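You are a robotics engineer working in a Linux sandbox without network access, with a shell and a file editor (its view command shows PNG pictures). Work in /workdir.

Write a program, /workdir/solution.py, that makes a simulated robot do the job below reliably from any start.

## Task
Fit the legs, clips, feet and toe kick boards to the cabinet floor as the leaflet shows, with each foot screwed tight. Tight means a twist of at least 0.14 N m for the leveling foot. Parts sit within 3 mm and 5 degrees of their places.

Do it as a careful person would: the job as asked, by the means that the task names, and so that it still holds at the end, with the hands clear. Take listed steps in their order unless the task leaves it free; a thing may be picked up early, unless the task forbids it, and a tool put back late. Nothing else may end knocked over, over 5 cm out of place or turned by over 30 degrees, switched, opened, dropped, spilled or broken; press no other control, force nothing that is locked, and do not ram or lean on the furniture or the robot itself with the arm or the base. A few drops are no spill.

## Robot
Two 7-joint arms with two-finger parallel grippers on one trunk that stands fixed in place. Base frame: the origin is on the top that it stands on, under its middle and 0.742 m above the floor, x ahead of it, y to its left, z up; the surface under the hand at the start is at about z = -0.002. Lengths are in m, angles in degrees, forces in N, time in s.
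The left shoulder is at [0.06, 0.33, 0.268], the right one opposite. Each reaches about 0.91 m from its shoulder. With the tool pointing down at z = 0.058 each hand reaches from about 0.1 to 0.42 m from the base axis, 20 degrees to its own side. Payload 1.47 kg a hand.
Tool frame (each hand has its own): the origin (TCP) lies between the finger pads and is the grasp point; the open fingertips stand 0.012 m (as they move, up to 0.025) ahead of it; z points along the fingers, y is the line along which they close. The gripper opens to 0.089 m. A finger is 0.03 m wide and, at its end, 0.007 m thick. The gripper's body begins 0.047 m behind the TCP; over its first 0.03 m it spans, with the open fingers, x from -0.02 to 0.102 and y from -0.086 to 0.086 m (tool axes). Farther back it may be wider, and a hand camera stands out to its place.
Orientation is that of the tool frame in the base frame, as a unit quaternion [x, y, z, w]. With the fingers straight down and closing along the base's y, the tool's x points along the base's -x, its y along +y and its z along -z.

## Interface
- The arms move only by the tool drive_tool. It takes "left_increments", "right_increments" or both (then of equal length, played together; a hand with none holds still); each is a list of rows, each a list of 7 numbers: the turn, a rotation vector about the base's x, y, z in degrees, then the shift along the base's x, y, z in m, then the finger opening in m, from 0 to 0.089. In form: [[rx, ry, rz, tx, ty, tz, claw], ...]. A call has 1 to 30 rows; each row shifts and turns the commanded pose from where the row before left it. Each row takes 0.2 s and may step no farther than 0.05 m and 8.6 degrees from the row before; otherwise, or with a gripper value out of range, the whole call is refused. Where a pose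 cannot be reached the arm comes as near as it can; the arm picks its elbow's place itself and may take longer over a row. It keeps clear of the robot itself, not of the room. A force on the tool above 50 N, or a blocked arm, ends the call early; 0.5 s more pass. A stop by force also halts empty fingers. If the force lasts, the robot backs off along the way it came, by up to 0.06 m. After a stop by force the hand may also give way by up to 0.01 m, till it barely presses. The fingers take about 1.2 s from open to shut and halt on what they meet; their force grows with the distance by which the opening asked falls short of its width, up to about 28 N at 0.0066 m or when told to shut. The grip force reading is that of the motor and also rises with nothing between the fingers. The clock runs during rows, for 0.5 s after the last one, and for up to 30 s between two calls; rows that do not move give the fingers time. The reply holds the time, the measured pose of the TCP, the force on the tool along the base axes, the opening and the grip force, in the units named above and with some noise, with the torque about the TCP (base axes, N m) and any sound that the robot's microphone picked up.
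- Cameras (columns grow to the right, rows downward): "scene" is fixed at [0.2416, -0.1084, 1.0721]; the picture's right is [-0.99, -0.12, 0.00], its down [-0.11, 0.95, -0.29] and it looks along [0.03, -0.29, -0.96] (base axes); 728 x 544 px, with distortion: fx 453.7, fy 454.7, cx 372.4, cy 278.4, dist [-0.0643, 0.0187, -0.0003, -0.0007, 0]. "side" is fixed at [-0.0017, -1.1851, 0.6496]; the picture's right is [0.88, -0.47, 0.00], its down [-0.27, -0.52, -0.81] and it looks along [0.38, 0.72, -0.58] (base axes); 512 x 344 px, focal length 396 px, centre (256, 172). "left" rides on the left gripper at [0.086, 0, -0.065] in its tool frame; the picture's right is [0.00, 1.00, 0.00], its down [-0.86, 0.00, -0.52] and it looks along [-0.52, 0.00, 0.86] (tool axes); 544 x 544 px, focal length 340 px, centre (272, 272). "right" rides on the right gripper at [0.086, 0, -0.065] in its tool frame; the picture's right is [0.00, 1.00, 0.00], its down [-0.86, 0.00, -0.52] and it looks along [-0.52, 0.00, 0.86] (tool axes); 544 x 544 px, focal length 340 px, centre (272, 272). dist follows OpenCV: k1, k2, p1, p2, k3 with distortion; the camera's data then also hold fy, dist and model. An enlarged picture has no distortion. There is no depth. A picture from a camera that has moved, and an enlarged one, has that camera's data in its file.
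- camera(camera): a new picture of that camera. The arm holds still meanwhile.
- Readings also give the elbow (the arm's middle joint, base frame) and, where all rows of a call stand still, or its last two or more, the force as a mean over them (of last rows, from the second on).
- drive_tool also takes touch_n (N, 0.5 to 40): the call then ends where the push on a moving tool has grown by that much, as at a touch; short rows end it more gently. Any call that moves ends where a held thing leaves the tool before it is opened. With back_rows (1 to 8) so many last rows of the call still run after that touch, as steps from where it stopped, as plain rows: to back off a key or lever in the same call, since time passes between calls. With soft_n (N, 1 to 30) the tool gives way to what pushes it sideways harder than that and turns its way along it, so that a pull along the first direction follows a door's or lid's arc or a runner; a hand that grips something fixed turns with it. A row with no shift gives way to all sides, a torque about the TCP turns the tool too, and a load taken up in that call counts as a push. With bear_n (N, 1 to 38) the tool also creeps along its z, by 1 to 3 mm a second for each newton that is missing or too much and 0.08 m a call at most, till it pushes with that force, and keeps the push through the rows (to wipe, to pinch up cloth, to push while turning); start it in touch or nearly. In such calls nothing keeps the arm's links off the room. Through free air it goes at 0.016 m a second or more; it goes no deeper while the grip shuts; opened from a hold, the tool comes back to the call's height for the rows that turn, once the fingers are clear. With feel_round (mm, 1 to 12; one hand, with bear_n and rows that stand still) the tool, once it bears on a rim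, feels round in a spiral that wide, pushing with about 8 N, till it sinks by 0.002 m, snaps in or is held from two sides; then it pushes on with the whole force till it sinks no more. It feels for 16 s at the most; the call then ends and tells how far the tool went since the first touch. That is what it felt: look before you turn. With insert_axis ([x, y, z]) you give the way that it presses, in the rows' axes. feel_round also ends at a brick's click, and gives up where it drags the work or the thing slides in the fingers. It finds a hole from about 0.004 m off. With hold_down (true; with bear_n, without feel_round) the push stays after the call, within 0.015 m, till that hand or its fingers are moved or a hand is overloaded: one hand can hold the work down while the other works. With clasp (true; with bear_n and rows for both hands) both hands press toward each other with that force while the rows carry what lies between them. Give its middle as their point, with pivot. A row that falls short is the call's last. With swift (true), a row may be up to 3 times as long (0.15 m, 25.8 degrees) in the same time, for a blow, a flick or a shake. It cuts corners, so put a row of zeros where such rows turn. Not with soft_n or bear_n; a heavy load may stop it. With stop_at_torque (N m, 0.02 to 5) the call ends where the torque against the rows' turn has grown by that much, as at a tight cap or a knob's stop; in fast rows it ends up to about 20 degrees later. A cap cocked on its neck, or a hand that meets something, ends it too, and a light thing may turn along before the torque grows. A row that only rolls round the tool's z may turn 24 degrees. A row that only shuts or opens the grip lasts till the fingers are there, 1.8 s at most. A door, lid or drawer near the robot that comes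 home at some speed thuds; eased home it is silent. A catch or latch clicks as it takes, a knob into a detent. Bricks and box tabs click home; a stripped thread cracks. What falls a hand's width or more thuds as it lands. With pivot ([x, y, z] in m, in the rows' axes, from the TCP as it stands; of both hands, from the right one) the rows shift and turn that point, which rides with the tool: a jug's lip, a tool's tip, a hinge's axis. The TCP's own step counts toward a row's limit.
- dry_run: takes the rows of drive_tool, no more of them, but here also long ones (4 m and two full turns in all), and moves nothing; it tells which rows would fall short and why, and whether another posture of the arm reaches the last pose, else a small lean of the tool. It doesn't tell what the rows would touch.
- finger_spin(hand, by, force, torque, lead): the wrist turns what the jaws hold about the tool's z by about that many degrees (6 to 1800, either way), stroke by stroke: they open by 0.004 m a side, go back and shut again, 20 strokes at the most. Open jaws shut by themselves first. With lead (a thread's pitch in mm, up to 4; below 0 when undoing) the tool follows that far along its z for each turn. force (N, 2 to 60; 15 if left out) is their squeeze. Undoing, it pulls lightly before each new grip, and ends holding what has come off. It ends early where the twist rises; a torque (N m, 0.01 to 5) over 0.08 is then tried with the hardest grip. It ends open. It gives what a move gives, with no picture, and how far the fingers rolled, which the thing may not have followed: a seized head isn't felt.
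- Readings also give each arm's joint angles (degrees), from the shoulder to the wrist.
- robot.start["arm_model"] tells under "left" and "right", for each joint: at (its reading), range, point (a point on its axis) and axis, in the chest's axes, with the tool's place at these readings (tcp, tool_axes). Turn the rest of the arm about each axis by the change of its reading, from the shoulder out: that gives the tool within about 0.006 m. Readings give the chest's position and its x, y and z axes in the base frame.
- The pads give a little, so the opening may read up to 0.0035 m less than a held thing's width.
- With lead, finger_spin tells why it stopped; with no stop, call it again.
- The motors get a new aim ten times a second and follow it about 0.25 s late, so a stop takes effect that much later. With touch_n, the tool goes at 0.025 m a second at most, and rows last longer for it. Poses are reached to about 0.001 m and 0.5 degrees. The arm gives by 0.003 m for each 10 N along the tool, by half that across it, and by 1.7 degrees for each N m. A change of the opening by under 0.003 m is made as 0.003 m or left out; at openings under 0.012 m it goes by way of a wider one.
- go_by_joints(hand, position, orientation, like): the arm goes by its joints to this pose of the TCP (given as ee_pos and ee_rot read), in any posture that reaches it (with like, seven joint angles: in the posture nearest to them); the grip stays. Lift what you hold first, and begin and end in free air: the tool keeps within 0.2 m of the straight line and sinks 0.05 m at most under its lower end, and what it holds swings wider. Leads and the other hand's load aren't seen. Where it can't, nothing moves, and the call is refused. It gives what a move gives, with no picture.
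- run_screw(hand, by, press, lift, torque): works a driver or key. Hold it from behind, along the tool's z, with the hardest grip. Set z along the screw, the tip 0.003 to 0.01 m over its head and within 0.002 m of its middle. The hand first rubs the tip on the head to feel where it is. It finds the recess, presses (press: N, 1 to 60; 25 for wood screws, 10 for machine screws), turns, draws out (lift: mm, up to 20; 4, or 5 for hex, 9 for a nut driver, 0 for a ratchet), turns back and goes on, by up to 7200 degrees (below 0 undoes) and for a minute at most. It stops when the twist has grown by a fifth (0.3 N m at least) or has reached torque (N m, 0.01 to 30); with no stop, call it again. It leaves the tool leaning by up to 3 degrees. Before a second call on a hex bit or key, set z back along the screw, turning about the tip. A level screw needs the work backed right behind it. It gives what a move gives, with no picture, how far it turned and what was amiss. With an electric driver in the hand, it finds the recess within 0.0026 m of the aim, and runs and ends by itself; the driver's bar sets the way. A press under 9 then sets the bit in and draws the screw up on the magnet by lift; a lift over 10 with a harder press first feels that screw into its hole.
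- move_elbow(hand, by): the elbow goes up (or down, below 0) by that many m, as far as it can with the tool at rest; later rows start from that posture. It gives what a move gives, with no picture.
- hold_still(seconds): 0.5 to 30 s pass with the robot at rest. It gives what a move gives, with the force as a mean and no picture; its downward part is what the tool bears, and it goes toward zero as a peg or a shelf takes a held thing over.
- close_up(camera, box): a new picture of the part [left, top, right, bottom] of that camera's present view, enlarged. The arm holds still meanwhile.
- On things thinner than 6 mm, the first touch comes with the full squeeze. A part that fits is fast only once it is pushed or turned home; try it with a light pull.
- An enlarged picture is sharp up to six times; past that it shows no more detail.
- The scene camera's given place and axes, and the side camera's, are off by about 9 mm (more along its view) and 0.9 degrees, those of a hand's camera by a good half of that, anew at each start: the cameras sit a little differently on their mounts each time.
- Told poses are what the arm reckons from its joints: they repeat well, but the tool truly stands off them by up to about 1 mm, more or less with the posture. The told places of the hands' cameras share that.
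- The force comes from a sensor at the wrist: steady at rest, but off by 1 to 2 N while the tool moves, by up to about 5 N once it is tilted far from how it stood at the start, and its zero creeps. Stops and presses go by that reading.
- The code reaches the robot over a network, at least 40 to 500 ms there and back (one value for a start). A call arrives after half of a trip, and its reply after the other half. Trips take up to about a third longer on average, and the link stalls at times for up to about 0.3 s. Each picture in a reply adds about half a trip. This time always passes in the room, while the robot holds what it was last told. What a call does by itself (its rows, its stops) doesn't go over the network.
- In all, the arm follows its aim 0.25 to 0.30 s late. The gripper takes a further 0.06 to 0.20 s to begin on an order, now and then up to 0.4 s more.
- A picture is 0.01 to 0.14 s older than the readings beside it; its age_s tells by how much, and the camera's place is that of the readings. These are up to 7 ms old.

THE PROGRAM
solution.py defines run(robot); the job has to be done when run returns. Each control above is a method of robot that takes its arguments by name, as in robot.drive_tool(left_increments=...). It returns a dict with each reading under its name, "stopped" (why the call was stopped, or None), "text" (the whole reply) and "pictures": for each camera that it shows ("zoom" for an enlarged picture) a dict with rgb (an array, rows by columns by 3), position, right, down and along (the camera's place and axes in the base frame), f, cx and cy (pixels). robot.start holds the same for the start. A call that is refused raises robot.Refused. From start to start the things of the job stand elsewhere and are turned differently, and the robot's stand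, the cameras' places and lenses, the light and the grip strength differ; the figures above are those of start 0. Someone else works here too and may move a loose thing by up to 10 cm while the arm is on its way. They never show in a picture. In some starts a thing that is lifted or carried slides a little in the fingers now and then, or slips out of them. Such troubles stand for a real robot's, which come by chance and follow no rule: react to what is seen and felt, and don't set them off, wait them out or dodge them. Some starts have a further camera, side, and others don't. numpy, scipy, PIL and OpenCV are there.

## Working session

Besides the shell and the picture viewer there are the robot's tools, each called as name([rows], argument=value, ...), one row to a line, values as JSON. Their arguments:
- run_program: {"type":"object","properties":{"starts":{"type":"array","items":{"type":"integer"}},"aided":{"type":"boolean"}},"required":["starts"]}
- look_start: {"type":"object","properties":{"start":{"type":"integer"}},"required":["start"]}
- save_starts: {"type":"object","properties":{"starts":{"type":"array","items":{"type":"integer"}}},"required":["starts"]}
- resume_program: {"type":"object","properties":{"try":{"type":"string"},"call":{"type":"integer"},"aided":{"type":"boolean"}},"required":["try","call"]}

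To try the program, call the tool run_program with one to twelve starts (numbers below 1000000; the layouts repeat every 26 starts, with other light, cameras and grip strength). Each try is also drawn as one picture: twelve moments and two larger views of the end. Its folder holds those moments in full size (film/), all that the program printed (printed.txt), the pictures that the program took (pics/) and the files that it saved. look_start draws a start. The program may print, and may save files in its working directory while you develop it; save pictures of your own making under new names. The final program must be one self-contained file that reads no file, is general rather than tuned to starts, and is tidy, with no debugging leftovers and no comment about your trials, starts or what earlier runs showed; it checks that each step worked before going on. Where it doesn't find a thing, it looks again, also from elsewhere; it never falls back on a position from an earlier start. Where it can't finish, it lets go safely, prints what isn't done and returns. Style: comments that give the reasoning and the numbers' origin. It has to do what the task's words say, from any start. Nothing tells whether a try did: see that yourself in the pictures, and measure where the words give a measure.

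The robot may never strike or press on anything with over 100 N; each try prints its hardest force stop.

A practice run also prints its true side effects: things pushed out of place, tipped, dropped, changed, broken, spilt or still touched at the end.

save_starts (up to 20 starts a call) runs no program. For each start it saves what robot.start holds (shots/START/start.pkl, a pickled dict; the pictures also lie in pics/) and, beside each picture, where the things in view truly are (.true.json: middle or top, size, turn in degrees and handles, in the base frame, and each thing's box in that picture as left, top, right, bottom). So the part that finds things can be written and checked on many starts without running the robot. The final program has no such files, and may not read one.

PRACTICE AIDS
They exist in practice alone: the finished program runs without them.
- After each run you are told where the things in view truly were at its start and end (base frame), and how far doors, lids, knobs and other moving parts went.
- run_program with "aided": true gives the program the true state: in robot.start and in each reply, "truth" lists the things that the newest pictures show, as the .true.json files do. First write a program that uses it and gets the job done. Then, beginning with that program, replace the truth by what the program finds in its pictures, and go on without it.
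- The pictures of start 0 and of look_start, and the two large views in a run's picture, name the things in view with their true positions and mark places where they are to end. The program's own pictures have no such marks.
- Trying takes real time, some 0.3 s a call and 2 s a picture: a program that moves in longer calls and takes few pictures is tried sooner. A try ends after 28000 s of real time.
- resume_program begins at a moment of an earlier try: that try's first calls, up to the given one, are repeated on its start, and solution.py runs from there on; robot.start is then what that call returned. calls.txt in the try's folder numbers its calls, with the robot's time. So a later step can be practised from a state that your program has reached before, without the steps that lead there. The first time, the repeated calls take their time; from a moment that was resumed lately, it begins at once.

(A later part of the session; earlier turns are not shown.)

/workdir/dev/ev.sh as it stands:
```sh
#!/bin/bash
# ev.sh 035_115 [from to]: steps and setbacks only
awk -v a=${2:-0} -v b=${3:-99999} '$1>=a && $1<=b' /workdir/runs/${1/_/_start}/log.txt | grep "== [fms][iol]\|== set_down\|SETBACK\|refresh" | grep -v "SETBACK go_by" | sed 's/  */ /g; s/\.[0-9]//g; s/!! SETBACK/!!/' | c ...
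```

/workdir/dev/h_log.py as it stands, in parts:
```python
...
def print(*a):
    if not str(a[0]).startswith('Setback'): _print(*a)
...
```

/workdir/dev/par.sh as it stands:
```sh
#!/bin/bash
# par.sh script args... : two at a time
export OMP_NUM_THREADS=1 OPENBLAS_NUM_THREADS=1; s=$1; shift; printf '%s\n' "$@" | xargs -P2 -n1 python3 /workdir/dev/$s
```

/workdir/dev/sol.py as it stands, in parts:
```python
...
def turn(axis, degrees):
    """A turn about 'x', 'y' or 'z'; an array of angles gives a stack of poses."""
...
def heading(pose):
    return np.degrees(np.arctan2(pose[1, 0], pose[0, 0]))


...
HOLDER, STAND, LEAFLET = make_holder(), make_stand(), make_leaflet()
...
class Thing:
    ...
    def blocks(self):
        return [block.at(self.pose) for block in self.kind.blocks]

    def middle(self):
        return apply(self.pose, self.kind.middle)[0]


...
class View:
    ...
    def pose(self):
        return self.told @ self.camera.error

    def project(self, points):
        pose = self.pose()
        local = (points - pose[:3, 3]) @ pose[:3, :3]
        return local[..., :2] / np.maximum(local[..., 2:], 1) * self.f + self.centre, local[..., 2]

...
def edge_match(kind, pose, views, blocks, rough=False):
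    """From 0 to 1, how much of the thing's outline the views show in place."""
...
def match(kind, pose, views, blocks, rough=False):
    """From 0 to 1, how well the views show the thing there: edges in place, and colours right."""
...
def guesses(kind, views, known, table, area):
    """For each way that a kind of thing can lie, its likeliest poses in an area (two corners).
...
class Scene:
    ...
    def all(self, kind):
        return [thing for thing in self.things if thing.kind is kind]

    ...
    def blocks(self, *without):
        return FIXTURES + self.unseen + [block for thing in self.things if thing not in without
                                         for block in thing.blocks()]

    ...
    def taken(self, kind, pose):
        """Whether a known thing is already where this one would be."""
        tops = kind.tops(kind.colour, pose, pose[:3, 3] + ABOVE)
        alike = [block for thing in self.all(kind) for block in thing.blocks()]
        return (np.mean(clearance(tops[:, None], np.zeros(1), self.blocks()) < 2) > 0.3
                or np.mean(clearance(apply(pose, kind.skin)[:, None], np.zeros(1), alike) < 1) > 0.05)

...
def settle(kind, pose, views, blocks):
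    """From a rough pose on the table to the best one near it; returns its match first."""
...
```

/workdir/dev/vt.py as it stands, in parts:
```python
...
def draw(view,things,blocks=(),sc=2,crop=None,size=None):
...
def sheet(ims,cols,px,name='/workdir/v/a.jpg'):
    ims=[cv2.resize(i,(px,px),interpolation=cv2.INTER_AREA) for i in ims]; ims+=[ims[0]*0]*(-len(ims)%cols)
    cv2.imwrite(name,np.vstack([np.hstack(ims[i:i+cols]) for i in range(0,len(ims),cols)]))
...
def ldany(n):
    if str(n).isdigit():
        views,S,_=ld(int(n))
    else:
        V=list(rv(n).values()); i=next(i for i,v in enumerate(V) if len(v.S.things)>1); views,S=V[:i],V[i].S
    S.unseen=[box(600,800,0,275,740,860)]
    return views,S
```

run_program(starts=[110,105,115,154,113,106,107,111,116,121], aided=true)

```text
start 110: the program ran to its end; ended at 476 s after 260 calls; force stops 0; side effects: none; picture: runs/036_start110/film.png
truly, at the start (base frame, m): cabinet floor middle [0.373, -0.313, 0.012], turned -85.0 degrees; cabinet leg middle [0.145, -0.06, 0.035], turned -62.0 degrees; toe kick clip middle [0.221, -0.796, -0.001], turned -30.0 degrees; cabinet leg middle [0.279, 0.089, 0.035], turned -28.0 degrees; toe kick clip middle [0.316, -0.742, -0.001], turned 140.0 degrees; cabinet leg middle [0.087, -0.238, 0.035], turned -145.0 degrees; toe kick clip middle [0.133, -0.522, -0.001], turned -101.0 degrees; cabinet leg middle [0.096, -0.132, 0.035], turned 118.0 degrees; toe kick clip middle [0.435, -0.787, -0.001], turned 68.0 degrees; toe kick board middle [0.339, -0.15, 0.042], turned -173.0 degrees; toe kick board middle [0.38, -0.555, 0.042], turned -3.0 degrees; leveling foot middle [0.147, -0.447, 0.01], turned -112.0 degrees; leveling foot middle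 [0.456, -0.709, 0.01], turned 97.0 degrees; leveling foot middle [0.16, -0.717, 0.01], turned 25.0 degrees; leveling foot middle [0.491, -0.627, 0.015], turned -85.0 degrees; leaflet middle [0.588, -0.116, 0.125], turned 95.0 degrees
truly, at the end (base frame, m): cabinet floor middle [0.373, -0.313, 0.012], turned -85.0 degrees; cabinet leg middle [0.432, -0.398, 0.056], turned 5.0 degrees; toe kick clip middle [0.221, -0.796, -0.001], turned -30.0 degrees; cabinet leg middle [0.329, -0.407, 0.056], turned 5.0 degrees; toe kick clip middle [0.316, -0.742, -0.001], turned 140.0 degrees; cabinet leg middle [0.313, -0.227, 0.056], turned -86.0 degrees; toe kick clip middle [0.133, -0.522, -0.001], turned -101.0 degrees; cabinet leg middle [0.418, -0.218, 0.056], turned -175.0 degrees; toe kick clip middle [0.435, -0.787, -0.001], turned 68.0 degrees; toe kick board middle [0.339, -0.15, 0.042], turned -173.0 degrees; toe kick board middle [0.38, -0.555, 0.042], turned -3.0 degrees; leveling foot middle [0.147, -0.447, 0.01], turned -112.0 degrees; leveling foot middle [0.456, -0.709, 0.01], turned 97.0 degrees; leveling foot middle [0.16, -0.717, 0.01], turned 25.0 degrees; leveling foot middle [0.491, -0.627, 0.015], turned -85.0 degrees
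Not fitted: leg (1 of them), clip (4 of them), foot (4 of them), board (2 of them).

start 105: the program ran to its end; ended at 407 s after 215 calls; force stops 0; side effects: none; picture: runs/036_start105/film.png
truly, at the start (base frame, m): cabinet floor middle [0.274, -0.309, 0.013], turned -3.0 degrees; cabinet leg middle [0.302, 0.004, 0.036], turned -173.0 degrees; toe kick clip middle [0.263, -0.684, 0.001], turned 4.0 degrees; cabinet leg middle [0.102, 0.011, 0.036], turned -59.0 degrees; toe kick clip middle [0.493, -0.669, 0.001], turned -75.0 degrees; cabinet leg middle [0.054, -0.211, 0.036], turned 177.0 degrees; toe kick clip middle [0.198, -0.651, 0.001], turned 11.0 degrees; cabinet leg middle [0.465, -0.252, 0.036], turned 105.0 degrees; toe kick clip middle [0.189, -0.767, 0.001], turned -50.0 degrees; toe kick board middle [0.272, -0.137, 0.044], turned -172.0 degrees; toe kick board middle [0.373, -0.493, 0.044], turned 14.0 degrees; leveling foot middle [0.505, -0.607, 0.008], turned -108.0 degrees; leveling foot middle [0.195, -0.501, 0.011], turned 165.0 degrees; leveling foot middle [0.355, -0.658, 0.011], turned 85.0 degrees; leveling foot middle [0.451, -0.744, 0.011], turned 77.0 degrees; leaflet middle [0.583, -0.062, 0.126], turned 96.0 degrees
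truly, at the end (base frame, m): cabinet floor middle [0.305, -0.32, 0.013], turned -4.0 degrees; cabinet leg middle [0.392, -0.378, 0.057], turned -4.0 degrees; toe kick clip middle [0.263, -0.684, 0.001], turned 4.0 degrees; cabinet leg middle [0.399, -0.274, 0.057], turned 86.0 degrees; toe kick clip middle [0.493, -0.669, 0.001], turned -75.0 degrees; cabinet leg middle [0.212, -0.366, 0.057], turned 176.0 degrees; toe kick clip middle [0.198, -0.651, 0.001], turned 11.0 degrees; cabinet leg middle [0.484, -0.314, 0.009], turned 102.0 degrees; toe kick clip middle [0.189, -0.767, 0.001], turned -50.0 degrees; toe kick board middle [0.272, -0.137, 0.044], turned -172.0 degrees; toe kick board middle [0.373, -0.493, 0.044], turned 14.0 degrees; leveling foot middle [0.505, -0.607, 0.008], turned -108.0 degrees; leveling foot middle [0.195, -0.501, 0.011], turned 165.0 degrees; leveling foot middle [0.355, -0.658, 0.011], turned 85.0 degrees; leveling foot middle [0.451, -0.744, 0.011], turned 77.0 degrees; board stand middle [0.375, -0.5, 0.002], turned 14.0 degrees
CRASH IndexError('list index out of range')

start 115: the program ran to its end; ended at 587 s after 275 calls; force stops 0; side effects: none; picture: runs/036_start115/film.png
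truly, at the start (base frame, m): cabinet floor middle [0.313, -0.028, 0.011], turned -81.0 degrees; cabinet leg middle [0.073, 0.059, 0.034], turned -161.0 degrees; toe kick clip middle [0.147, -0.419, -0.002], turned -46.0 degrees; cabinet leg middle [0.192, 0.234, 0.034], turned 36.0 degrees; toe kick clip middle [0.131, -0.498, -0.002], turned -83.0 degrees; cabinet leg middle [0.288, 0.409, 0.034], turned -116.0 degrees; toe kick clip middle [0.41, -0.476, -0.002], turned -64.0 degrees; cabinet leg middle [0.326, 0.25, 0.034], turned 170.0 degrees; toe kick clip middle [0.454, -0.391, -0.002], turned -8.0 degrees; toe kick board middle [0.295, 0.148, 0.041], turned -179.0 degrees; toe kick board middle [0.353, -0.219, 0.041], turned 5.0 degrees; leveling foot middle [0.312, -0.435, 0.009], turned 9.0 degrees; leveling foot middle [0.153, -0.183, 0.009], turned 3.0 degrees; leveling foot middle [0.289, -0.508, 0.009], turned 120.0 degrees; leveling foot middle [0.373, -0.362, 0.006], turned -67.0 degrees; leaflet middle [0.566, 0.196, 0.124], turned 95.0 degrees
truly, at the end (base frame, m): cabinet floor middle [0.312, -0.028, 0.011], turned -81.0 degrees; cabinet leg middle [0.274, -0.124, 0.055], turned 9.0 degrees; toe kick clip middle [0.121, -0.081, -0.002], turned 90.0 degrees; cabinet leg middle [0.246, 0.053, 0.055], turned -81.0 degrees; toe kick clip middle [0.145, -0.487, 0.011], turned 176.0 degrees; cabinet leg middle [0.35, 0.069, 0.055], turned -81.0 degrees; toe kick clip middle [0.388, -0.107, 0.037], turned 99.0 degrees; cabinet leg middle [0.377, -0.109, 0.055], turned -171.0 degrees; toe kick clip middle [0.263, -0.126, 0.037], turned -81.0 degrees; toe kick board middle [0.295, 0.148, 0.041], turned -179.0 degrees; toe kick board middle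 [0.353, -0.219, 0.041], turned 5.0 degrees; leveling foot middle [0.312, -0.435, 0.009], turned 9.0 degrees; leveling foot middle [0.153, -0.183, 0.009], turned 3.0 degrees; leveling foot middle [0.289, -0.508, 0.009], turned 120.0 degrees; leveling foot middle [0.373, -0.362, 0.006], turned -67.0 degrees; short brown tile middle [0.215, 0.623, -0.004], turned -84.0 degrees
Not fitted: clip (2 of them), foot (4 of them), board (2 of them).

start 154: the program ran to its end; ended at 319 s after 181 calls; force stops 0; side effects: none; picture: runs/036_start154/film.png
truly, at the start (base frame, m): cabinet floor middle [0.282, -0.418, 0.013], turned 94.0 degrees; cabinet leg middle [0.214, -0.074, 0.036], turned -141.0 degrees; toe kick clip middle [-0.013, -0.788, 0.0], turned 152.0 degrees; cabinet leg middle [0.351, 0.007, 0.036], turned 68.0 degrees; toe kick clip middle [0.258, -0.788, 0.0], turned -22.0 degrees; cabinet leg middle [0.146, -0.114, 0.036], turned -166.0 degrees; toe kick clip middle [0.084, -0.664, 0.0], turned 3.0 degrees; cabinet leg middle [0.318, -0.091, 0.036], turned 169.0 degrees; toe kick clip middle [0.344, -0.879, 0.0], turned 60.0 degrees; toe kick board middle [0.281, -0.215, 0.043], turned 170.0 degrees; toe kick board middle [0.272, -0.596, 0.043], turned -6.0 degrees; leveling foot middle [0.226, -0.7, 0.016], turned -103.0 degrees; leveling foot middle [0.221, -0.87, 0.011], turned -57.0 degrees; leveling foot middle [-0.001, -0.604, 0.011], turned 2.0 degrees; leveling foot middle [0.315, -0.669, 0.008], turned -153.0 degrees; leaflet middle [0.561, -0.23, 0.126], turned 84.0 degrees
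truly, at the end (base frame, m): cabinet floor middle [0.286, -0.431, 0.013], turned 94.0 degrees; cabinet leg middle [0.345, -0.518, 0.057], turned -86.0 degrees; toe kick clip middle [-0.013, -0.788, 0.0], turned 152.0 degrees; cabinet leg middle [0.268, -0.257, 0.008], turned 88.0 degrees; toe kick clip middle [0.258, -0.788, 0.0], turned -22.0 degrees; cabinet leg middle [0.332, -0.338, 0.057], turned -176.0 degrees; toe kick clip middle [0.084, -0.664, 0.0], turned 3.0 degrees; cabinet leg middle [0.241, -0.525, 0.057], turned -176.0 degrees; toe kick clip middle [0.344, -0.879, 0.0], turned 60.0 degrees; toe kick board middle [0.281, -0.215, 0.043], turned 170.0 degrees; toe kick board middle [0.272, -0.596, 0.043], turned -6.0 degrees; leveling foot middle [0.226, -0.7, 0.016], turned -103.0 degrees; leveling foot middle [0.221, -0.87, 0.011], turned -57.0 degrees; leveling foot middle [-0.001, -0.604, 0.011], turned 2.0 degrees; leveling foot middle [0.315, -0.669, 0.008], turned -153.0 degrees; board stand middle [0.282, -0.208, 0.002], turned -10.0 degrees
CRASH IndexError('list index out of range')

start 113: the program ran to its end; ended at 538 s after 320 calls; force stops 1, the hardest at 86 N; side effects: sample box leaflet was pushed out of place; sample box was pushed out of place; picture: runs/036_start113/film.png
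truly, at the start (base frame, m): cabinet floor middle [0.327, 0.033, 0.013], turned -89.0 degrees; cabinet leg middle [0.093, -0.027, 0.036], turned -45.0 degrees; toe kick clip middle [0.115, -0.218, 0.001], turned -63.0 degrees; cabinet leg middle [0.202, 0.351, 0.036], turned 89.0 degrees; toe kick clip middle [0.365, -0.418, 0.001], turned 90.0 degrees; cabinet leg middle [0.323, 0.476, 0.036], turned -90.0 degrees; toe kick clip middle [0.323, -0.324, 0.001], turned 97.0 degrees; cabinet leg middle [0.133, 0.185, 0.036], turned -6.0 degrees; toe kick clip middle [0.202, -0.398, 0.001], turned 119.0 degrees; toe kick board middle [0.342, 0.257, 0.044], turned 178.0 degrees; toe kick board middle [0.329, -0.164, 0.044], turned 3.0 degrees; leveling foot middle [0.127, -0.103, 0.011], turned 0.0 degrees; leveling foot middle [0.448, -0.419, 0.011], turned -50.0 degrees; leveling foot middle [0.382, -0.26, 0.016], turned -89.0 degrees; leveling foot middle [0.447, -0.196, 0.016], turned -176.0 degrees; leaflet middle [0.606, -0.208, 0.126], turned -85.0 degrees
truly, at the end (base frame, m): cabinet floor middle [0.327, 0.034, 0.013], turned -89.0 degrees; cabinet leg middle [0.274, 0.122, 0.057], turned -89.0 degrees; toe kick clip middle [0.115, -0.218, 0.001], turned -63.0 degrees; cabinet leg middle [0.378, 0.125, 0.057], turned -178.0 degrees; toe kick clip middle [0.365, -0.418, 0.001], turned 90.0 degrees; cabinet leg middle [0.477, 0.208, 0.009], turned -97.0 degrees; toe kick clip middle [0.323, -0.324, 0.001], turned 97.0 degrees; cabinet leg middle [0.133, 0.185, 0.036], turned -6.0 degrees; toe kick clip middle [0.202, -0.398, 0.001], turned 119.0 degrees; toe kick board middle [0.342, 0.257, 0.044], turned 178.0 degrees; toe kick board middle [0.329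, -0.164, 0.044], turned 3.0 degrees; leveling foot middle [0.127, -0.103, 0.011], turned 0.0 degrees; leveling foot middle [0.448, -0.419, 0.011], turned -50.0 degrees; leveling foot middle [0.382, -0.26, 0.016], turned -89.0 degrees; leveling foot middle [0.447, -0.196, 0.016], turned -176.0 degrees
Not fitted: leg (2 of them), clip (4 of them), foot (4 of them), board (2 of them).

start 106: the program ran to its end; ended at 1048 s after 614 calls; force stops 0; side effects: none; picture: runs/036_start106/film.png
truly, at the start (base frame, m): cabinet floor middle [0.369, -0.144, 0.019], turned -88.0 degrees; cabinet leg middle [0.155, 0.224, 0.042], turned -50.0 degrees; toe kick clip middle [0.357, -0.544, 0.006], turned -15.0 degrees; cabinet leg middle [0.087, 0.058, 0.042], turned 39.0 degrees; toe kick clip middle [0.195, -0.342, 0.006], turned 5.0 degrees; cabinet leg middle [0.351, 0.222, 0.042], turned -164.0 degrees; toe kick clip middle [0.449, -0.585, 0.006], turned 111.0 degrees; cabinet leg middle [0.438, 0.213, 0.042], turned 113.0 degrees; toe kick clip middle [0.5, -0.494, 0.006], turned 11.0 degrees; toe kick board middle [0.333, 0.09, 0.049], turned 170.0 degrees; toe kick board middle [0.371, -0.312, 0.049], turned 5.0 degrees; leveling foot middle [0.214, -0.55, 0.017], turned -36.0 degrees; leveling foot middle [0.187, -0.109, 0.017], turned -137.0 degrees; leveling foot middle [0.412, -0.367, 0.021], turned 5.0 degrees; leveling foot middle [0.494, -0.41, 0.022], turned -84.0 degrees; leaflet middle [0.584, 0.102, 0.132], turned 95.0 degrees
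truly, at the end (base frame, m): cabinet floor middle [0.37, -0.143, 0.019], turned -89.0 degrees; cabinet leg middle [0.32, -0.234, 0.063], turned -89.0 degrees; toe kick clip middle [0.357, -0.544, 0.006], turned -15.0 degrees; cabinet leg middle [0.424, -0.232, 0.063], turned 92.0 degrees; toe kick clip middle [0.195, -0.342, 0.006], turned 5.0 degrees; cabinet leg middle [0.42, -0.053, 0.063], turned -179.0 degrees; toe kick clip middle [0.449, -0.585, 0.006], turned 111.0 degrees; cabinet leg middle [0.468, 0.222, 0.042], turned 102.0 degrees; toe kick clip middle [0.5, -0.494, 0.006], turned 11.0 degrees; toe kick board middle [0.333, 0.09, 0.049], turned 170.0 degrees; toe kick board middle [0.371, -0.312, 0.049], turned 5.0 degrees; leveling foot middle [0.214, -0.55, 0.017], turned -36.0 degrees; leveling foot middle [0.187, -0.109, 0.017], turned -137.0 degrees; leveling foot middle [0.412, -0.367, 0.021], turned 5.0 degrees; leveling foot middle [0.494, -0.41, 0.022], turned -84.0 degrees; short brown tile middle [0.176, 0.524, 0.004], turned -88.0 degrees
Not fitted: leg (1 of them), clip (4 of them), foot (4 of them), board (2 of them).

start 107: the program ran to its end; ended at 1265 s after 664 calls; force stops 0; side effects: none; picture: runs/036_start107/film.png
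truly, at the start (base frame, m): cabinet floor middle [0.359, -0.209, 0.014], turned -91.0 degrees; cabinet leg middle [0.18, -0.141, 0.037], turned -175.0 degrees; toe kick clip middle [0.192, -0.62, 0.002], turned 81.0 degrees; cabinet leg middle [0.093, -0.131, 0.037], turned -32.0 degrees; toe kick clip middle [0.171, -0.301, 0.002], turned 94.0 degrees; cabinet leg middle [0.314, 0.187, 0.037], turned 39.0 degrees; toe kick clip middle [0.301, -0.672, 0.002], turned 111.0 degrees; cabinet leg middle [0.086, 0.098, 0.037], turned 170.0 degrees; toe kick clip middle [0.275, -0.596, 0.002], turned -99.0 degrees; toe kick board middle [0.314, 0.017, 0.045], turned -165.0 degrees; toe kick board middle [0.359, -0.404, 0.045], turned -2.0 degrees; leveling foot middle [0.076, -0.458, 0.012], turned -165.0 degrees; leveling foot middle [0.47, -0.598, 0.012], turned -12.0 degrees; leveling foot middle [0.189, -0.479, 0.012], turned 92.0 degrees; leveling foot middle [0.473, -0.496, 0.017], turned -83.0 degrees; leaflet middle [0.589, 0.001, 0.127], turned 93.0 degrees
truly, at the end (base frame, m): cabinet floor middle [0.359, -0.209, 0.014], turned -90.0 degrees; cabinet leg middle [0.307, -0.118, 0.058], turned -91.0 degrees; toe kick clip middle [0.421, -0.3, 0.041], turned 90.0 degrees; cabinet leg middle [0.411, -0.119, 0.058], turned 0.0 degrees; toe kick clip middle [0.296, -0.297, 0.041], turned -90.0 degrees; cabinet leg middle [0.41, -0.3, 0.058], turned 90.0 degrees; toe kick clip middle [0.296, -0.117, 0.041], turned -90.0 degrees; cabinet leg middle [0.306, -0.298, 0.058], turned 180.0 degrees; toe kick clip middle [0.352, -0.498, 0.028], turned -32.0 degrees; toe kick board middle [0.314, 0.017, 0.045], turned -165.0 degrees; toe kick board middle [0.359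, -0.405, 0.045], turned -2.0 degrees; leveling foot middle [0.076, -0.458, 0.012], turned -165.0 degrees; leveling foot middle [0.47, -0.598, 0.012], turned -12.0 degrees; leveling foot middle [0.189, -0.479, 0.012], turned 92.0 degrees; leveling foot middle [0.473, -0.496, 0.017], turned -83.0 degrees
Not fitted: clip (1 of them), foot (4 of them), board (2 of them).

start 111: the program ran to its end; ended at 644 s after 295 calls; force stops 0; side effects: none; picture: runs/036_start111/film.png
truly, at the start (base frame, m): cabinet floor middle [0.335, -0.095, 0.015], turned -86.0 degrees; cabinet leg middle [0.16, -0.141, 0.038], turned -57.0 degrees; toe kick clip middle [0.341, -0.548, 0.003], turned -170.0 degrees; cabinet leg middle [0.336, 0.173, 0.038], turned 120.0 degrees; toe kick clip middle [0.214, -0.534, 0.003], turned -49.0 degrees; cabinet leg middle [0.339, 0.247, 0.038], turned 132.0 degrees; toe kick clip middle [0.408, -0.53, 0.003], turned 101.0 degrees; cabinet leg middle [0.151, 0.139, 0.038], turned -25.0 degrees; toe kick clip middle [0.481, -0.458, 0.003], turned -2.0 degrees; toe kick board middle [0.314, 0.1, 0.046], turned -176.0 degrees; toe kick board middle [0.301, -0.28, 0.046], turned 12.0 degrees; leveling foot middle [0.095, -0.52, 0.013], turned -91.0 degrees; leveling foot middle [0.416, -0.456, 0.013], turned 4.0 degrees; leveling foot middle [0.167, -0.412, 0.011], turned -34.0 degrees; leveling foot middle [0.421, -0.391, 0.018], turned -84.0 degrees; leaflet middle [0.559, 0.123, 0.128], turned 97.0 degrees
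truly, at the end (base frame, m): cabinet floor middle [0.337, -0.065, 0.015], turned -86.0 degrees; cabinet leg middle [0.291, -0.158, 0.059], turned 3.0 degrees; toe kick clip middle [0.341, -0.548, 0.003], turned -170.0 degrees; cabinet leg middle [0.384, 0.028, 0.059], turned 94.0 degrees; toe kick clip middle [0.214, -0.534, 0.003], turned -49.0 degrees; cabinet leg middle [0.286, 0.211, 0.011], turned 120.0 degrees; toe kick clip middle [0.408, -0.53, 0.003], turned 101.0 degrees; cabinet leg middle [0.394, -0.151, 0.059], turned -176.0 degrees; toe kick clip middle [0.481, -0.458, 0.003], turned -2.0 degrees; toe kick board middle [0.314, 0.1, 0.046], turned -176.0 degrees; toe kick board middle [0.301, -0.28, 0.046], turned 12.0 degrees; leveling foot middle [0.095, -0.52, 0.013], turned -91.0 degrees; leveling foot middle [0.416, -0.456, 0.013], turned 4.0 degrees; leveling foot middle [0.167, -0.412, 0.011], turned -34.0 degrees; leveling foot middle [0.421, -0.391, 0.018], turned -84.0 degrees; short brown tile middle [0.14, 0.533, 0.001], turned -86.0 degrees
Not fitted: leg (1 of them), clip (4 of them), foot (4 of them), board (2 of them).

start 116: the program ran to its end; ended at 1145 s after 589 calls; force stops 0; side effects: none; picture: runs/036_start116/film.png
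truly, at the start (base frame, m): cabinet floor middle [0.342, -0.355, 0.017], turned -83.0 degrees; cabinet leg middle [0.147, -0.269, 0.04], turned -149.0 degrees; toe kick clip middle [0.115, -0.593, 0.005], turned 12.0 degrees; cabinet leg middle [0.301, 0.075, 0.04], turned -73.0 degrees; toe kick clip middle [0.347, -0.772, 0.005], turned -12.0 degrees; cabinet leg middle [0.231, -0.043, 0.04], turned -93.0 degrees; toe kick clip middle [0.407, -0.718, 0.005], turned 7.0 degrees; cabinet leg middle [0.08, -0.141, 0.04], turned -155.0 degrees; toe kick clip middle [0.483, -0.695, 0.005], turned -10.0 degrees; toe kick board middle [0.288, -0.15, 0.048], turned 180.0 degrees; toe kick board middle [0.346, -0.53, 0.048], turned 9.0 degrees; leveling foot middle [0.179, -0.451, 0.015], turned -44.0 degrees; leveling foot middle [0.475, -0.788, 0.015], turned 90.0 degrees; leveling foot middle [0.139, -0.814, 0.015], turned 34.0 degrees; leveling foot middle [0.264, -0.768, 0.015], turned 29.0 degrees; leaflet middle [0.568, -0.106, 0.13], turned 96.0 degrees
truly, at the end (base frame, m): cabinet floor middle [0.344, -0.356, 0.017], turned -82.0 degrees; cabinet leg middle [0.304, -0.452, 0.061], turned -84.0 degrees; toe kick clip middle [0.417, -0.437, 0.044], turned 96.0 degrees; cabinet leg middle [0.28, -0.273, 0.061], turned 7.0 degrees; toe kick clip middle [0.293, -0.453, 0.044], turned -84.0 degrees; cabinet leg middle [0.383, -0.26, 0.061], turned -84.0 degrees; toe kick clip middle [0.27, -0.274, 0.044], turned -83.0 degrees; cabinet leg middle [0.407, -0.438, 0.061], turned -174.0 degrees; toe kick clip middle [0.394, -0.259, 0.044], turned 95.0 degrees; toe kick board middle [0.288, -0.15, 0.048], turned 180.0 degrees; toe kick board middle [0.346,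 -0.53, 0.048], turned 9.0 degrees; leveling foot middle [0.489, -0.427, 0.02], turned 94.0 degrees; leveling foot middle [0.304, -0.452, 0.1], turned 166.0 degrees; leveling foot middle [0.383, -0.26, 0.1], turned -105.0 degrees; leveling foot middle [0.407, -0.438, 0.1], turned 119.0 degrees; board stand middle [0.289, -0.142, 0.006], turned 0.0 degrees
CRASH IndexError('list index out of range')

start 121: the program ran to its end; ended at 1135 s after 597 calls; force stops 0; side effects: none; picture: runs/036_start121/film.png
truly, at the start (base frame, m): cabinet floor middle [0.297, -0.338, 0.011], turned -5.0 degrees; cabinet leg middle [0.216, -0.046, 0.034], turned 12.0 degrees; toe kick clip middle [0.446, -0.765, -0.001], turned -12.0 degrees; cabinet leg middle [0.198, -0.16, 0.034], turned -104.0 degrees; toe kick clip middle [0.276, -0.78, -0.001], turned 81.0 degrees; cabinet leg middle [0.318, -0.027, 0.034], turned -140.0 degrees; toe kick clip middle [0.368, -0.716, -0.001], turned 7.0 degrees; cabinet leg middle [0.415, -0.063, 0.034], turned -74.0 degrees; toe kick clip middle [0.294, -0.703, -0.001], turned 174.0 degrees; toe kick board middle [0.294, 0.096, 0.037], turned -26.0 degrees; toe kick board middle [0.318, -0.538, 0.042], turned -4.0 degrees; leveling foot middle [0.159, -0.726, 0.009], turned 16.0 degrees; leveling foot middle [0.074, -0.657, 0.009], turned -131.0 degrees; leveling foot middle [0.439, -0.653, 0.007], turned 74.0 degrees; leveling foot middle [0.057, -0.462, 0.009], turned -170.0 degrees; leaflet middle [0.559, -0.106, 0.124], turned 93.0 degrees
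truly, at the end (base frame, m): cabinet floor middle [0.308, -0.34, 0.011], turned -6.0 degrees; cabinet leg middle [0.214, -0.383, 0.055], turned 83.0 degrees; toe kick clip middle [0.225, -0.269, 0.038], turned 175.0 degrees; cabinet leg middle [0.393, -0.401, 0.055], turned -7.0 degrees; toe kick clip middle [0.392, -0.411, 0.038], turned -7.0 degrees; cabinet leg middle [0.224, -0.279, 0.055], turned 85.0 degrees; toe kick clip middle [0.212, -0.394, 0.038], turned -7.0 degrees; cabinet leg middle [0.403, -0.297, 0.055], turned -7.0 degrees; toe kick clip middle [0.404, -0.287, 0.038], turned 173.0 degrees; toe kick board middle [0.294, 0.096, 0.037], turned -26.0 degrees; toe kick board middle [0.318, -0.538, 0.042], turned -4.0 degrees; leveling foot middle [0.462, -0.521, 0.007], turned 92.0 degrees; leveling foot middle [0.214, -0.383, 0.095], turned -143.0 degrees; leveling foot middle [0.403, -0.297, 0.095], turned -103.0 degrees; leveling foot middle [0.393, -0.401, 0.095], turned 85.0 degrees; leaflet middle [0.559, -0.106, 0.124], turned 93.0 degrees
CRASH IndexError('list index out of range')
```

```bash
cd /workdir && chmod +x dev/*.sh; grep -h -A1 "IndexError" -B3 runs/036_start{105,154,116,121}/log.txt | grep "in _plan\|in f$\|Error" | sort | uniq -c; for s in 110 115 113; do echo "--- $s"; W=150 dev/ev.sh 036_$s | tail -n 16; done
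```

```text
      4   File "solution.py", line 2081, in _plan
      4 IndexError: list index out of range
--- 110
121 == fit_part right leg[96 -131 -7|27 t0] g0 [90 -52 21|0 t0]
141 == move_aside right leg[87 -237 -7|35 t0] g71 [180 -42 -7|0 t0]
151 !! FORCED DROP leg [127 -230 165|160 t74]
153 !! a leg slipped out of the fingers
166 refresh 4 views; gone new leg[172 -95 8|-66 t90]
166 == move_aside right leg[172 -95 8|-66 t90] g22 [137 -42 8|0 t90]
178 == set_down right [137 -42 8|0 t90]
184 == fit_part right leg[137 -42 8|116 t90] g8 [90 52 21|0 t0]
205 == move_aside right leg[313 -226 99|-85 t0] g19 [247 -12 8|0 t90]
211 !! the hand met something on its way down
224 refresh 4 views; gone new
224 == move_aside right leg[313 -226 99|-86 t0] g19 [247 -12 8|0 t90]
230 !! the hand met something on its way down
243 refresh 4 views; gone new
243 == move_aside left leg[313 -226 99|-85 t0] g19 [247 -12 8|0 t90]
255 !! the hand met something on its way down
--- 115
183 == fit_part right clip[140 -495 -9|-173 t0] g2 [-90 -52 39|-90 t0]
194 !! FORCED DROP clip [146 -496 131|-171 t0]
196 !! a clip slipped out of the fingers
210 refresh 4 views; gone new clip[154 -493 11|175 t90]
210 == fit_part right clip[419 -470 -9|-154 t0] g0 [-90 -52 39|-90 t0]
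233 == fit_part right clip[454 -380 -9|-98 t0] g0 [-90 52 39|90 t0]
255 == move_aside right clip[153 -410 -9|-135 t0] g70 [109 -88 -9|0 t0]
267 !! the hand has no room at the clip
268 == set_down right [152 -409 -9|-135 t0]
268 !! the hand has no room at the clip
268 == set_down right [152 -409 -9|-135 t0]
268 !! the hand has no room at the clip
268 == set_down right [152 -409 -9|-135 t0]
268 !! the hand has no room at the clip
268 == set_down right [152 -409 -9|-135 t0]
268 !! the hand has no room at the clip
--- 113
195 == fit_part left leg[203 351 -6|-1 t0] g2 [90 -52 21|0 t0]
219 == fit_part left leg[93 -28 -6|45 t0] g0 [90 52 21|0 t0]
225 !! a leg is not where it was
241 refresh 4 views; gone new
241 == fit_part left leg[93 -28 -6|45 t0] g0 [90 52 21|0 t0]
264 == fit_part left leg[425 210 8|-170 t90] g8 [-90 -52 21|0 t0]
268 !! a leg is not where it was
280 refresh 4 views; gone new
280 == fit_part left leg[435 212 8|64 t90] g8 [-90 -52 21|0 t0]
282 !! stopped (left hand): the force on the tool passed its limit at 86 N (the readings are from after the stop); the commanded pose is now the measu
295 refresh 4 views; gone new
295 == fit_part left leg[435 212 8|64 t90] g10 [-90 -52 21|0 t0]
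300 !! the hand met something on its way down
312 refresh 4 views; gone new
312 == fit_part left leg[435 212 8|64 t90] g10 [-90 -52 21|0 t0]
317 !! the hand met something on its way down
```

```bash
cd /workdir && cat dev/lg.sh dev/show.py | head -30; dev/lg.sh 036_110 205 211 | cut -c1-170; dev/lg.sh 036_115 262 268 | cut -c1-170| head -12; dev/lg.sh 036_113 264 268| cut -c1-170; dev/lg.sh 036_113 281 283| cut -c1-170; grep -A12 " table " runs/036_start113/log.txt | grep "leaflet\|table"
```

```text
#!/bin/bash
# lg.sh 029_11 from to
awk -v a=$2 -v b=$3 '$1>=a && $1<=b' /workdir/runs/${1/_/_start}/log.txt | sed 's/  */ /g; s/STOP stopped in row \([0-9]*\) ([a-z]* hand): /S\1 /; s/the force on the tool change.*//; s/-0\.0 /0 /g; s/\b0\.0 /0 /g' | cut -d' ' -f2,4- | cut -c1-${W:-140}
import sys; sys.path.insert(0,'/workdir/dev')
from vt import *
import os
# show.py run:n1,n2 run:a-b ...  (env O=1 overlay, PX, C)
ims=[]
for a in sys.argv[1:]:
    run,ns=a.split(':'); ns=range(int(ns.split('-')[0]),int(ns.split('-')[1])+1) if '-' in ns else list(map(int,ns.split(',')))
    for n,v in rv(run.replace('_','_start'),ns).items():
        if n in ns:
            v.camera.error=v.rec['error']; im=draw(v,v.S.things if os.environ.get('O') else []); cv2.putText(im,f'{run}:{n}',(10,50),0,1.6,(0,255,255),4); ims.append(im)
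if os.path.exists('/workdir/v/a.jpg'): os.remove('/workdir/v/a.jpg')
sheet(ims,min(len(ims),int(os.environ.get('C',3))),int(os.environ.get('PX',450)))
205 confirm cabinet floor True m0.61 step -0.1 0.7 0 0 0 0.1 true-est 0 -1.5 -0.5 tilt 0
205 confirm leg True m0.40 step 0 0 85.2 179.4 14.4 0 true-est -0.4 -0.8 -0.8 tilt 180
205 == move_aside right leg[313.4 -226.2 99.3|-85.6 t0.0] g19 [247.5 -12.5 8.0|0 t90.0]
206 r go [311.4 -206.5 213.9|94.3 t50.1] F -0.1 0.5 0 T-0.05 w46.1 
208 confirm leg True m0.39 step 0.1 0.4 0 0 0 -0.3 true-est -0.5 -1.2 -0.8 tilt 180
209 r d16(-0.2 0.5 0.7 -79.2) to5 [311.7 -205.7 133.2|94.3 t50.1] F -0.1 0.3 0 T-0.05 w46.1 
210 confirm leg True m0.45 step 0 -0.1 0 0 0 0.2 true-est -0.5 -1.2 -0.8 tilt 180
211 r d14(0 0.3 0 -59.5) to5 [312.5 -206.7 78.8|94.4 t49.8] F -0.3 -0.1 1.0 T-0.04 w46.1 S14 
211 !! SETBACK the hand met something on its way down
262 r d5(-0.2 -1.3 1.3 -18.0) to5 [148.9 -419.8 16.9|-46.1 t15.1] F 0.1 0 1.1 T0.01 w76.8 
263 r d1(0 0 0 0.0) [149.0 -419.7 17.0|-45.9 t15.1] F -0.1 -0.1 1.2 T0.00 w60.8 
264 r d8(0 0 0 140.0) [149.0 -419.4 157.4|-45.9 t15.1] F 0.1 0.2 0.4 T0.01 w60.8 
265 r go [119.5 -82.9 157.9|90.1 t14.9] F 0.3 0.3 0.1 T-0.01 w60.8 
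267 hold m0.65 slid 7.1 step 2.9 -0.7 -5.2 3.3 true-est 0.7 2.2 -0.6 tilt 4
267 !! SETBACK the hand has no room at the clip
268 r d1(0 0 0 6.6) [120.3 -82.3 164.0|89.9 t14.9] F 0.3 0.2 -0.2 T-0.01 w60.8 
268 == set_down right [152.7 -409.0 -9.0|-135.7 t0.0]
268 !! SETBACK the hand has no room at the clip
268 == set_down right [152.7 -409.0 -9.0|-135.7 t0.0]
268 !! SETBACK the hand has no room at the clip
268 == set_down right [152.7 -409.0 -9.0|-135.7 t0.0]
264 confirm cabinet floor True m0.79 step 0.4 0 0 0 0 0.1 true-est -1.1 0.8 0.4 tilt 0
264 confirm leg True m0.45 step 0.1 0 0.4 0 0 -0.3 true-est -0.2 -0.1 0 tilt 0
264 == fit_part left leg[425.1 210.8 8.1|-170.7 t90.0] g8 [-90.0 -52.3 21.0|0 t0.0]
265 l go [387.2 129.3 210.4|-46.2 t26.6] F -0.2 -0.2 0 T0.00 w46.0 
266 l go [503.0 205.9 173.6|178.3 t40.1] F -6.0 -4.1 16.9 T-0.44 w46.0 
268 confirm leg False m0.04 step 0 0 0 0 0 0 true-est 9.4 -2.5 0.9 tilt 90
268 !! SETBACK a leg is not where it was
281 l go [420.3 349.3 527.1|-114.4 t22.2] F -0.1 -0.5 0 T-0.01 w46.0 
282 l go [521.0 236.5 230.1|-171.3 t42.2] F 0 -0.8 0.3 T-0.09 w46.0 STOP stopped (left hand): the force on the tool passed its limit 
282 !! SETBACK stopped (left hand): the force on the tool passed its limit at 86 N (the readings are from after the stop); the commanded pos
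283 l go [486.4 236.6 321.3|179.9 t0.0] F 0 -0.2 0 T0.01 w46.0 
  94  134.0 table -6.87 0.96 0.71 3.36 -0.72 0.51 -0.06; 0.10 -1.87 7.46 0.20 -0.33 0.35;
  94  134.0    leaflet [587.2 704.0 -6.9|-89.1 t0.0]
  94  134.0    leaflet [607.9 -209.3 -6.9|-84.7 t0.0]
```

```bash
cd /workdir && for s in 106 107 111; do echo "--- $s"; W=110 dev/ev.sh 036_$s | grep -v "gone new$" | awk '/DROP|slipped/{p=1} p' | head -n 42; done
```

```text
--- 106
110 !! FORCED DROP leg [352 220 141|103 t0]
112 !! a leg slipped out of the fingers
125 refresh 4 views; gone leg[437 212 0|23 t0] new leg[429 212 15|44 t90]
173 == fit_part left leg[154 223 0|39 t0] g3 [90 -52 21|0 t0]
187 !! FORCED DROP leg [257 85 246|106 t14]
189 !! a leg slipped out of the fingers
202 refresh 4 views; gone new leg[252 75 15|-45 t90]
250 == fit_part right leg[86 57 0|38 t0] g0 [-90 -52 21|0 t0]
271 == move_aside right leg[346 195 15|-150 t90] g12 [360 192 15|90 t90]
284 == set_down right [360 192 15|90 t90]
290 == fit_part left leg[360 192 15|-153 t90] g8 [90 -52 21|0 t0]
317 == fit_part right leg[253 76 15|-7 t90] g8 [-90 52 21|0 t0]
334 !! a cabinet floor is not where it was
334 == set_down right [160 15 0|0 t0]
404 == fit_part right leg[158 14 0|-0 t0] g0 [-90 52 21|0 t0]
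423 !! no leg can be found and reached
485 !! no leg can be found and reached
548 !! no leg can be found and reached
611 !! no leg can be found and reached
--- 107
126 !! FORCED DROP leg [407 -294 159|89 t0]
128 !! a leg slipped out of the fingers
141 refresh 4 views; gone new leg[458 -374 9|-106 t90]
141 == move_aside right leg[458 -374 9|-106 t90] g61 [127 -88 9|0 t90]
154 == set_down right [127 -88 9|0 t90]
160 == fit_part right leg[312 188 -5|38 t0] g0 [-90 -52 21|0 t0]
180 == fit_part right leg[84 99 -5|79 t0] g0 [-90 52 21|0 t0]
199 == fit_part right leg[92 -130 -5|58 t0] g0 [90 -52 21|0 t0]
218 == fit_part right leg[127 -88 9|-90 t90] g8 [90 52 21|0 t0]
228 !! FORCED DROP leg [308 -161 151|169 t14]
230 !! a leg slipped out of the fingers
243 refresh 4 views; gone new leg[306 -190 27|127 t90]
243 == move_aside right leg[306 -190 27|127 t90] g11 [97 -108 9|0 t90]
258 == set_down right [97 -108 9|0 t90]
264 == fit_part left leg[97 -108 9|0 t90] g8 [90 52 21|0 t0]
283 !! it is not clear how the leg lies in the fingers
284 == set_down left [140 -108 -5|0 t0]
309 == fit_part right leg[139 -106 -5|90 t0] g0 [90 52 21|0 t0]
332 == fit_part right clip[284 -597 -5|170 t0] g0 [-90 -52 39|-90 t0]
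343 !! FORCED DROP clip [360 -509 149|-124 t0]
345 !! a clip slipped out of the fingers
408 == fit_part right clip[180 -618 -5|-8 t0] g0 [-90 -52 39|-90 t0]
431 == fit_part right clip[215 142 -5|-134 t0] g0 [-90 52 39|90 t0]
452 == fit_part right clip[290 -675 -5|21 t0] g0 [90 52 39|90 t0]
473 !! no clip can be found and reached
535 !! no clip can be found and reached
598 !! no clip can be found and reached
661 !! no clip can be found and reached
--- 111
188 !! FORCED DROP leg [335 151 150|64 t0]
190 !! a leg slipped out of the fingers
203 refresh 4 views; gone new leg[264 248 11|3 t90]
203 == fit_part right leg[158 -141 -4|33 t0] g0 [-90 52 21|0 t0]
226 == move_aside left leg[264 248 11|3 t90] g11 [259 214 11|45 t90]
234 !! a leg is not where it was
246 == move_aside left leg[307 174 11|175 t90] g11 [259 214 11|45 t90]
249 !! a leg is not where it was
261 == move_aside right leg[264 248 11|3 t90] g11 [259 214 11|45 t90]
269 !! a leg is not where it was
283 == move_aside right leg[307 173 11|172 t90] g11 [259 214 11|45 t90]
289 !! a leg is not where it was
```

```bash
cd /workdir && python3 - <<'E'
import sys; sys.path.insert(0,'/workdir/dev')
from vt import *
views,S=ldany('036_start113')
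T={}
for v in views:
    for t in v.rec['truth']:
        if 'leaflet' in t['name'] or 'box' in t['name']: T[t['name']]=t
for t in T.values(): print(t['name'],t['centre'],t['size'],t['yaw'])
c=np.array([600,250,150.])
V=sorted(views,key=lambda v:norm(v.project(c)[0]-272))[:3]
sheet([draw(v,S.things) for v in V],3,420)
E
```

```text
leaflet [0.606, -0.208, 0.126] [0.42, 0.193, 0.265] -85.0
```

View /workdir/v/a.jpg

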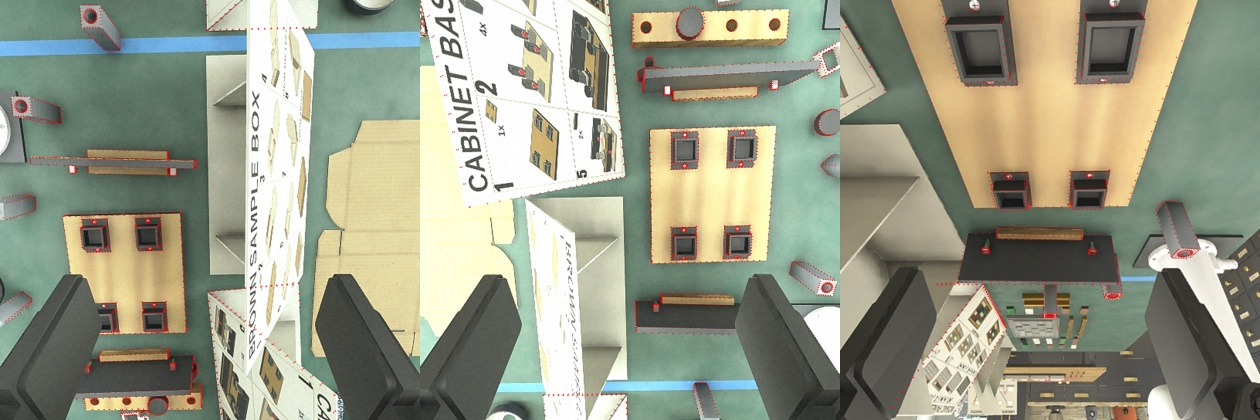

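```bash
cd /workdir && for d in runs/0{29,35,36}_*; do n=${d##*start}; echo "L$((n%26)) ${d:5:3}_$n fl $(grep -A1 ' table ' $d/log.txt | tail -n1 | sed 's/.*\[//; s/\.[0-9]//g' | cut -d' ' -f2) $(grep -A8 ' table ' $d/log.txt | grep leaflet | sed 's/.*\[//; s/\.[0-9]//g; s/ t0\]//; s/ [-0-9]*|/|/' | sort -k2 -n | tr '\n' ';')"; done | sort -V; python3 - <<'E'
import sys; sys.path.insert(0,'/workdir/dev')
from vt import *
views,S=ldany('036_start113'); S.unseen=[]
for keep in (0,1):
  L=S.all(LEAFLET); S.things=[S.floor]+L*keep
  for poses in guesses(LEAFLET,views,S.things,S.table,((400,-1100),(800,900))):
    for i,p in enumerate(poses):
        if abs(p[1,3]-250)<70 and i<40:
            s,q=settle(LEAFLET,p,views,S.blocks()); print(keep,i,p[:2,3],round(heading(p)),'rough %.2f'%match(LEAFLET,p,views,S.blocks(),True),S.taken(LEAFLET,p),'%.2f'%s,q[:2,3],round(heading(q)),S.taken(LEAFLET,q))
  S.things=[S.floor]+L
E
```

```text
L1 035_105 fl -309 643 -507|-82;584 -62|96;535 394|-83;496 865|97;
L1 036_105 fl -309 643 -507|-82;584 -62|96;536 394|-83;497 865|97;
L2 036_106 fl -144 626 -355|-84;584 102|95;543 559|95;
L3 036_107 fl -208 631 -478|-84;589 1|93;568 462|92;
L6 029_32 fl -312 631 -574|-84;587 -116|95;548 341|95;
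L6 035_110 fl  
L6 036_110 fl -312 632 -574|-84;549 342|-84;
L7 036_111 fl -95 613 -340|-85;559 122|97;505 579|-83;
L9 035_113 fl 32 607 -209|-84;591 242|90;587 703|-89;
L9 036_113 fl 32 607 -209|-84;587 704|-89;
L10 029_10 fl -207 553 -476|-95;588 -24|84;632 435|84;
L11 029_11 fl -28 609 -278|-83;568 195|95;526 655|-84;
L11 035_115 fl -28 607 -277|-83;566 195|95;526 653|95;
L11 036_115 fl -28 608 -277|-83;566 195|95;526 653|95;
L12 029_12 fl -354 624 -590|-83;568 -106|95;527 351|-84;500 821|95;
L12 036_116 fl -354 624 -589|-83;568 -105|95;526 352|95;497 821|95;
L14 029_14 fl -34 608 -281|-84;574 163|92;
L14 035_118 fl -34 608 -280|-84;574 163|92;
L15 029_15 fl -337 557 -624|-93;583 -171|86;617 288|-94;
L17 029_17 fl -337 584 -582|-85;559 -106|93;533 353|93;522 823|93;
L17 036_121 fl -338 584 -582|-85;559 -106|93;534 353|93;
L18 029_18 fl 1 622 -231|-84;572 222|95;535 681|-85;
L18 035_122 fl 1 622 -231|-84;572 222|95;534 681|-85;
L19 035_123 fl -616 505 -872|-92;539 -426|84;588 32|-95;649 498|84;
L20 029_20 fl -57 555 -316|-90;562 151|89;570 611|-90;
L21 035_125 fl -321 544 -628|-92;564 -169|87;585 290|-92;
L22 029_22 fl -116 629 -367|-84;582 97|94;548 548|94;
L24 029_24 fl -317 541 -582|-94;571 -131|84;620 327|-95;
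L24 035_154 fl -417 533 -680|-94;562 -229|84;610 227|-95;666 656|-94;
L24 036_154 fl -417 533 -680|-94;562 -229|84;610 227|-95;669 695|85;
L25 029_25 fl  
L25 035_129 fl -181 538 -472|-90;562 -3|85;603 453|-94;
0 3 [598.55 244.  ] 88 rough 0.39 False 0.44 [591.8  241.86] 91 False
1 0 [590.91 259.27] 91 rough 0.19 False 0.46 [591.77 241.91] 91 False
1 1 [590.91 182.91] -88 rough 0.19 False 0.15 [592.16 179.22] -89 True
1 7 [537.45 205.82] -88 rough 0.12 False 0.06 [533.98 201.48] -89 False
1 14 [774.18 266.91] 16 rough 0.15 False 0.13 [771.13 273.91] 14 False
1 22 [400. 244.] 91 rough 0.01 False 0.00 [398.18 243.31] 91 False
1 29 [682.55 251.64] 13 rough 0.22 False 0.15 [685.55 253.5 ] 13 False
```

```bash
cd /workdir && cat > dev/t_leaf.py <<'E'
import sys; sys.path.insert(0,'/workdir/dev')
from vt import *
views,S=ldany(sys.argv[1].replace('_','_start')); S.unseen=[]; o=[]
for t in sorted(S.all(LEAFLET),key=lambda t:t.pose[1,3]):
    P=[settle(LEAFLET,t.pose@turn('z',a),views,S.blocks(t)) for a in (0,180)]; P.sort(key=lambda p:heading(p[1]))
    o.append('y%d f %.2f/%.2f a %.2f/%.2f'%(t.pose[1,3],*[x for s,p in P for x in (s,edge_match(LEAFLET,p,views,S.blocks(t)))]))
print(sys.argv[1],*o,sep=' | ')
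E
dev/par.sh t_leaf.py 036_105 036_110 036_111 029_11 036_115 029_12 036_116 035_123 035_125 036_154; python3 - <<'E'
import sys; sys.path.insert(0,'/workdir/dev')
from vt import *
I=[]
for r in '036_start111','035_start125','036_start105':
    views,S=ldany(r); t=sorted(S.all(LEAFLET),key=lambda t:t.pose[1,3])[2]
    I+=[draw(min(views,key=lambda v:norm(v.project(t.middle())[0]-272)),S.things)]
sheet(I,3,400)
E
```

```text
036_110 | y-574 f 0.50/0.76 a 0.32/0.53 | y342 f 0.55/0.71 a 0.42/0.56
036_105 | y-507 f 0.47/0.75 a 0.30/0.51 | y-62 f 0.38/0.57 a 0.49/0.77 | y394 f 0.58/0.77 a 0.45/0.60 | y864 f 0.26/0.54 a 0.55/0.58
036_111 | y-340 f 0.50/0.79 a 0.39/0.59 | y122 f 0.37/0.58 a 0.57/0.81 | y579 f 0.58/0.77 a 0.41/0.60
029_11 | y-278 f 0.45/0.77 a 0.35/0.56 | y195 f 0.32/0.52 a 0.51/0.74 | y655 f 0.53/0.72 a 0.38/0.56
036_115 | y-277 f 0.42/0.68 a 0.35/0.53 | y195 f 0.44/0.57 a 0.62/0.79 | y653 f 0.61/0.74 a 0.47/0.59
029_12 | y-589 f 0.46/0.76 a 0.36/0.57 | y-105 f 0.42/0.59 a 0.55/0.77 | y351 f 0.50/0.66 a 0.44/0.56 | y821 f 0.32/0.57 a 0.63/0.67
036_116 | y-589 f 0.44/0.76 a 0.34/0.59 | y-105 f 0.32/0.62 a 0.43/0.77 | y352 f 0.48/0.67 a 0.40/0.55 | y821 f 0.33/0.55 a 0.62/0.68
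035_123 | y-872 f 0.47/0.75 a 0.35/0.61 | y-426 f 0.39/0.63 a 0.48/0.78 | y32 f 0.51/0.68 a 0.37/0.51 | y498 f 0.25/0.49 a 0.61/0.69
035_125 | y-628 f 0.48/0.77 a 0.37/0.61 | y-168 f 0.33/0.61 a 0.44/0.81 | y290 f 0.52/0.70 a 0.41/0.61
036_154 | y-680 f 0.46/0.73 a 0.40/0.60 | y-229 f 0.47/0.57 a 0.61/0.76 | y227 f 0.42/0.51 a 0.42/0.52 | y695 f 0.38/0.44 a 0.52/0.55
```

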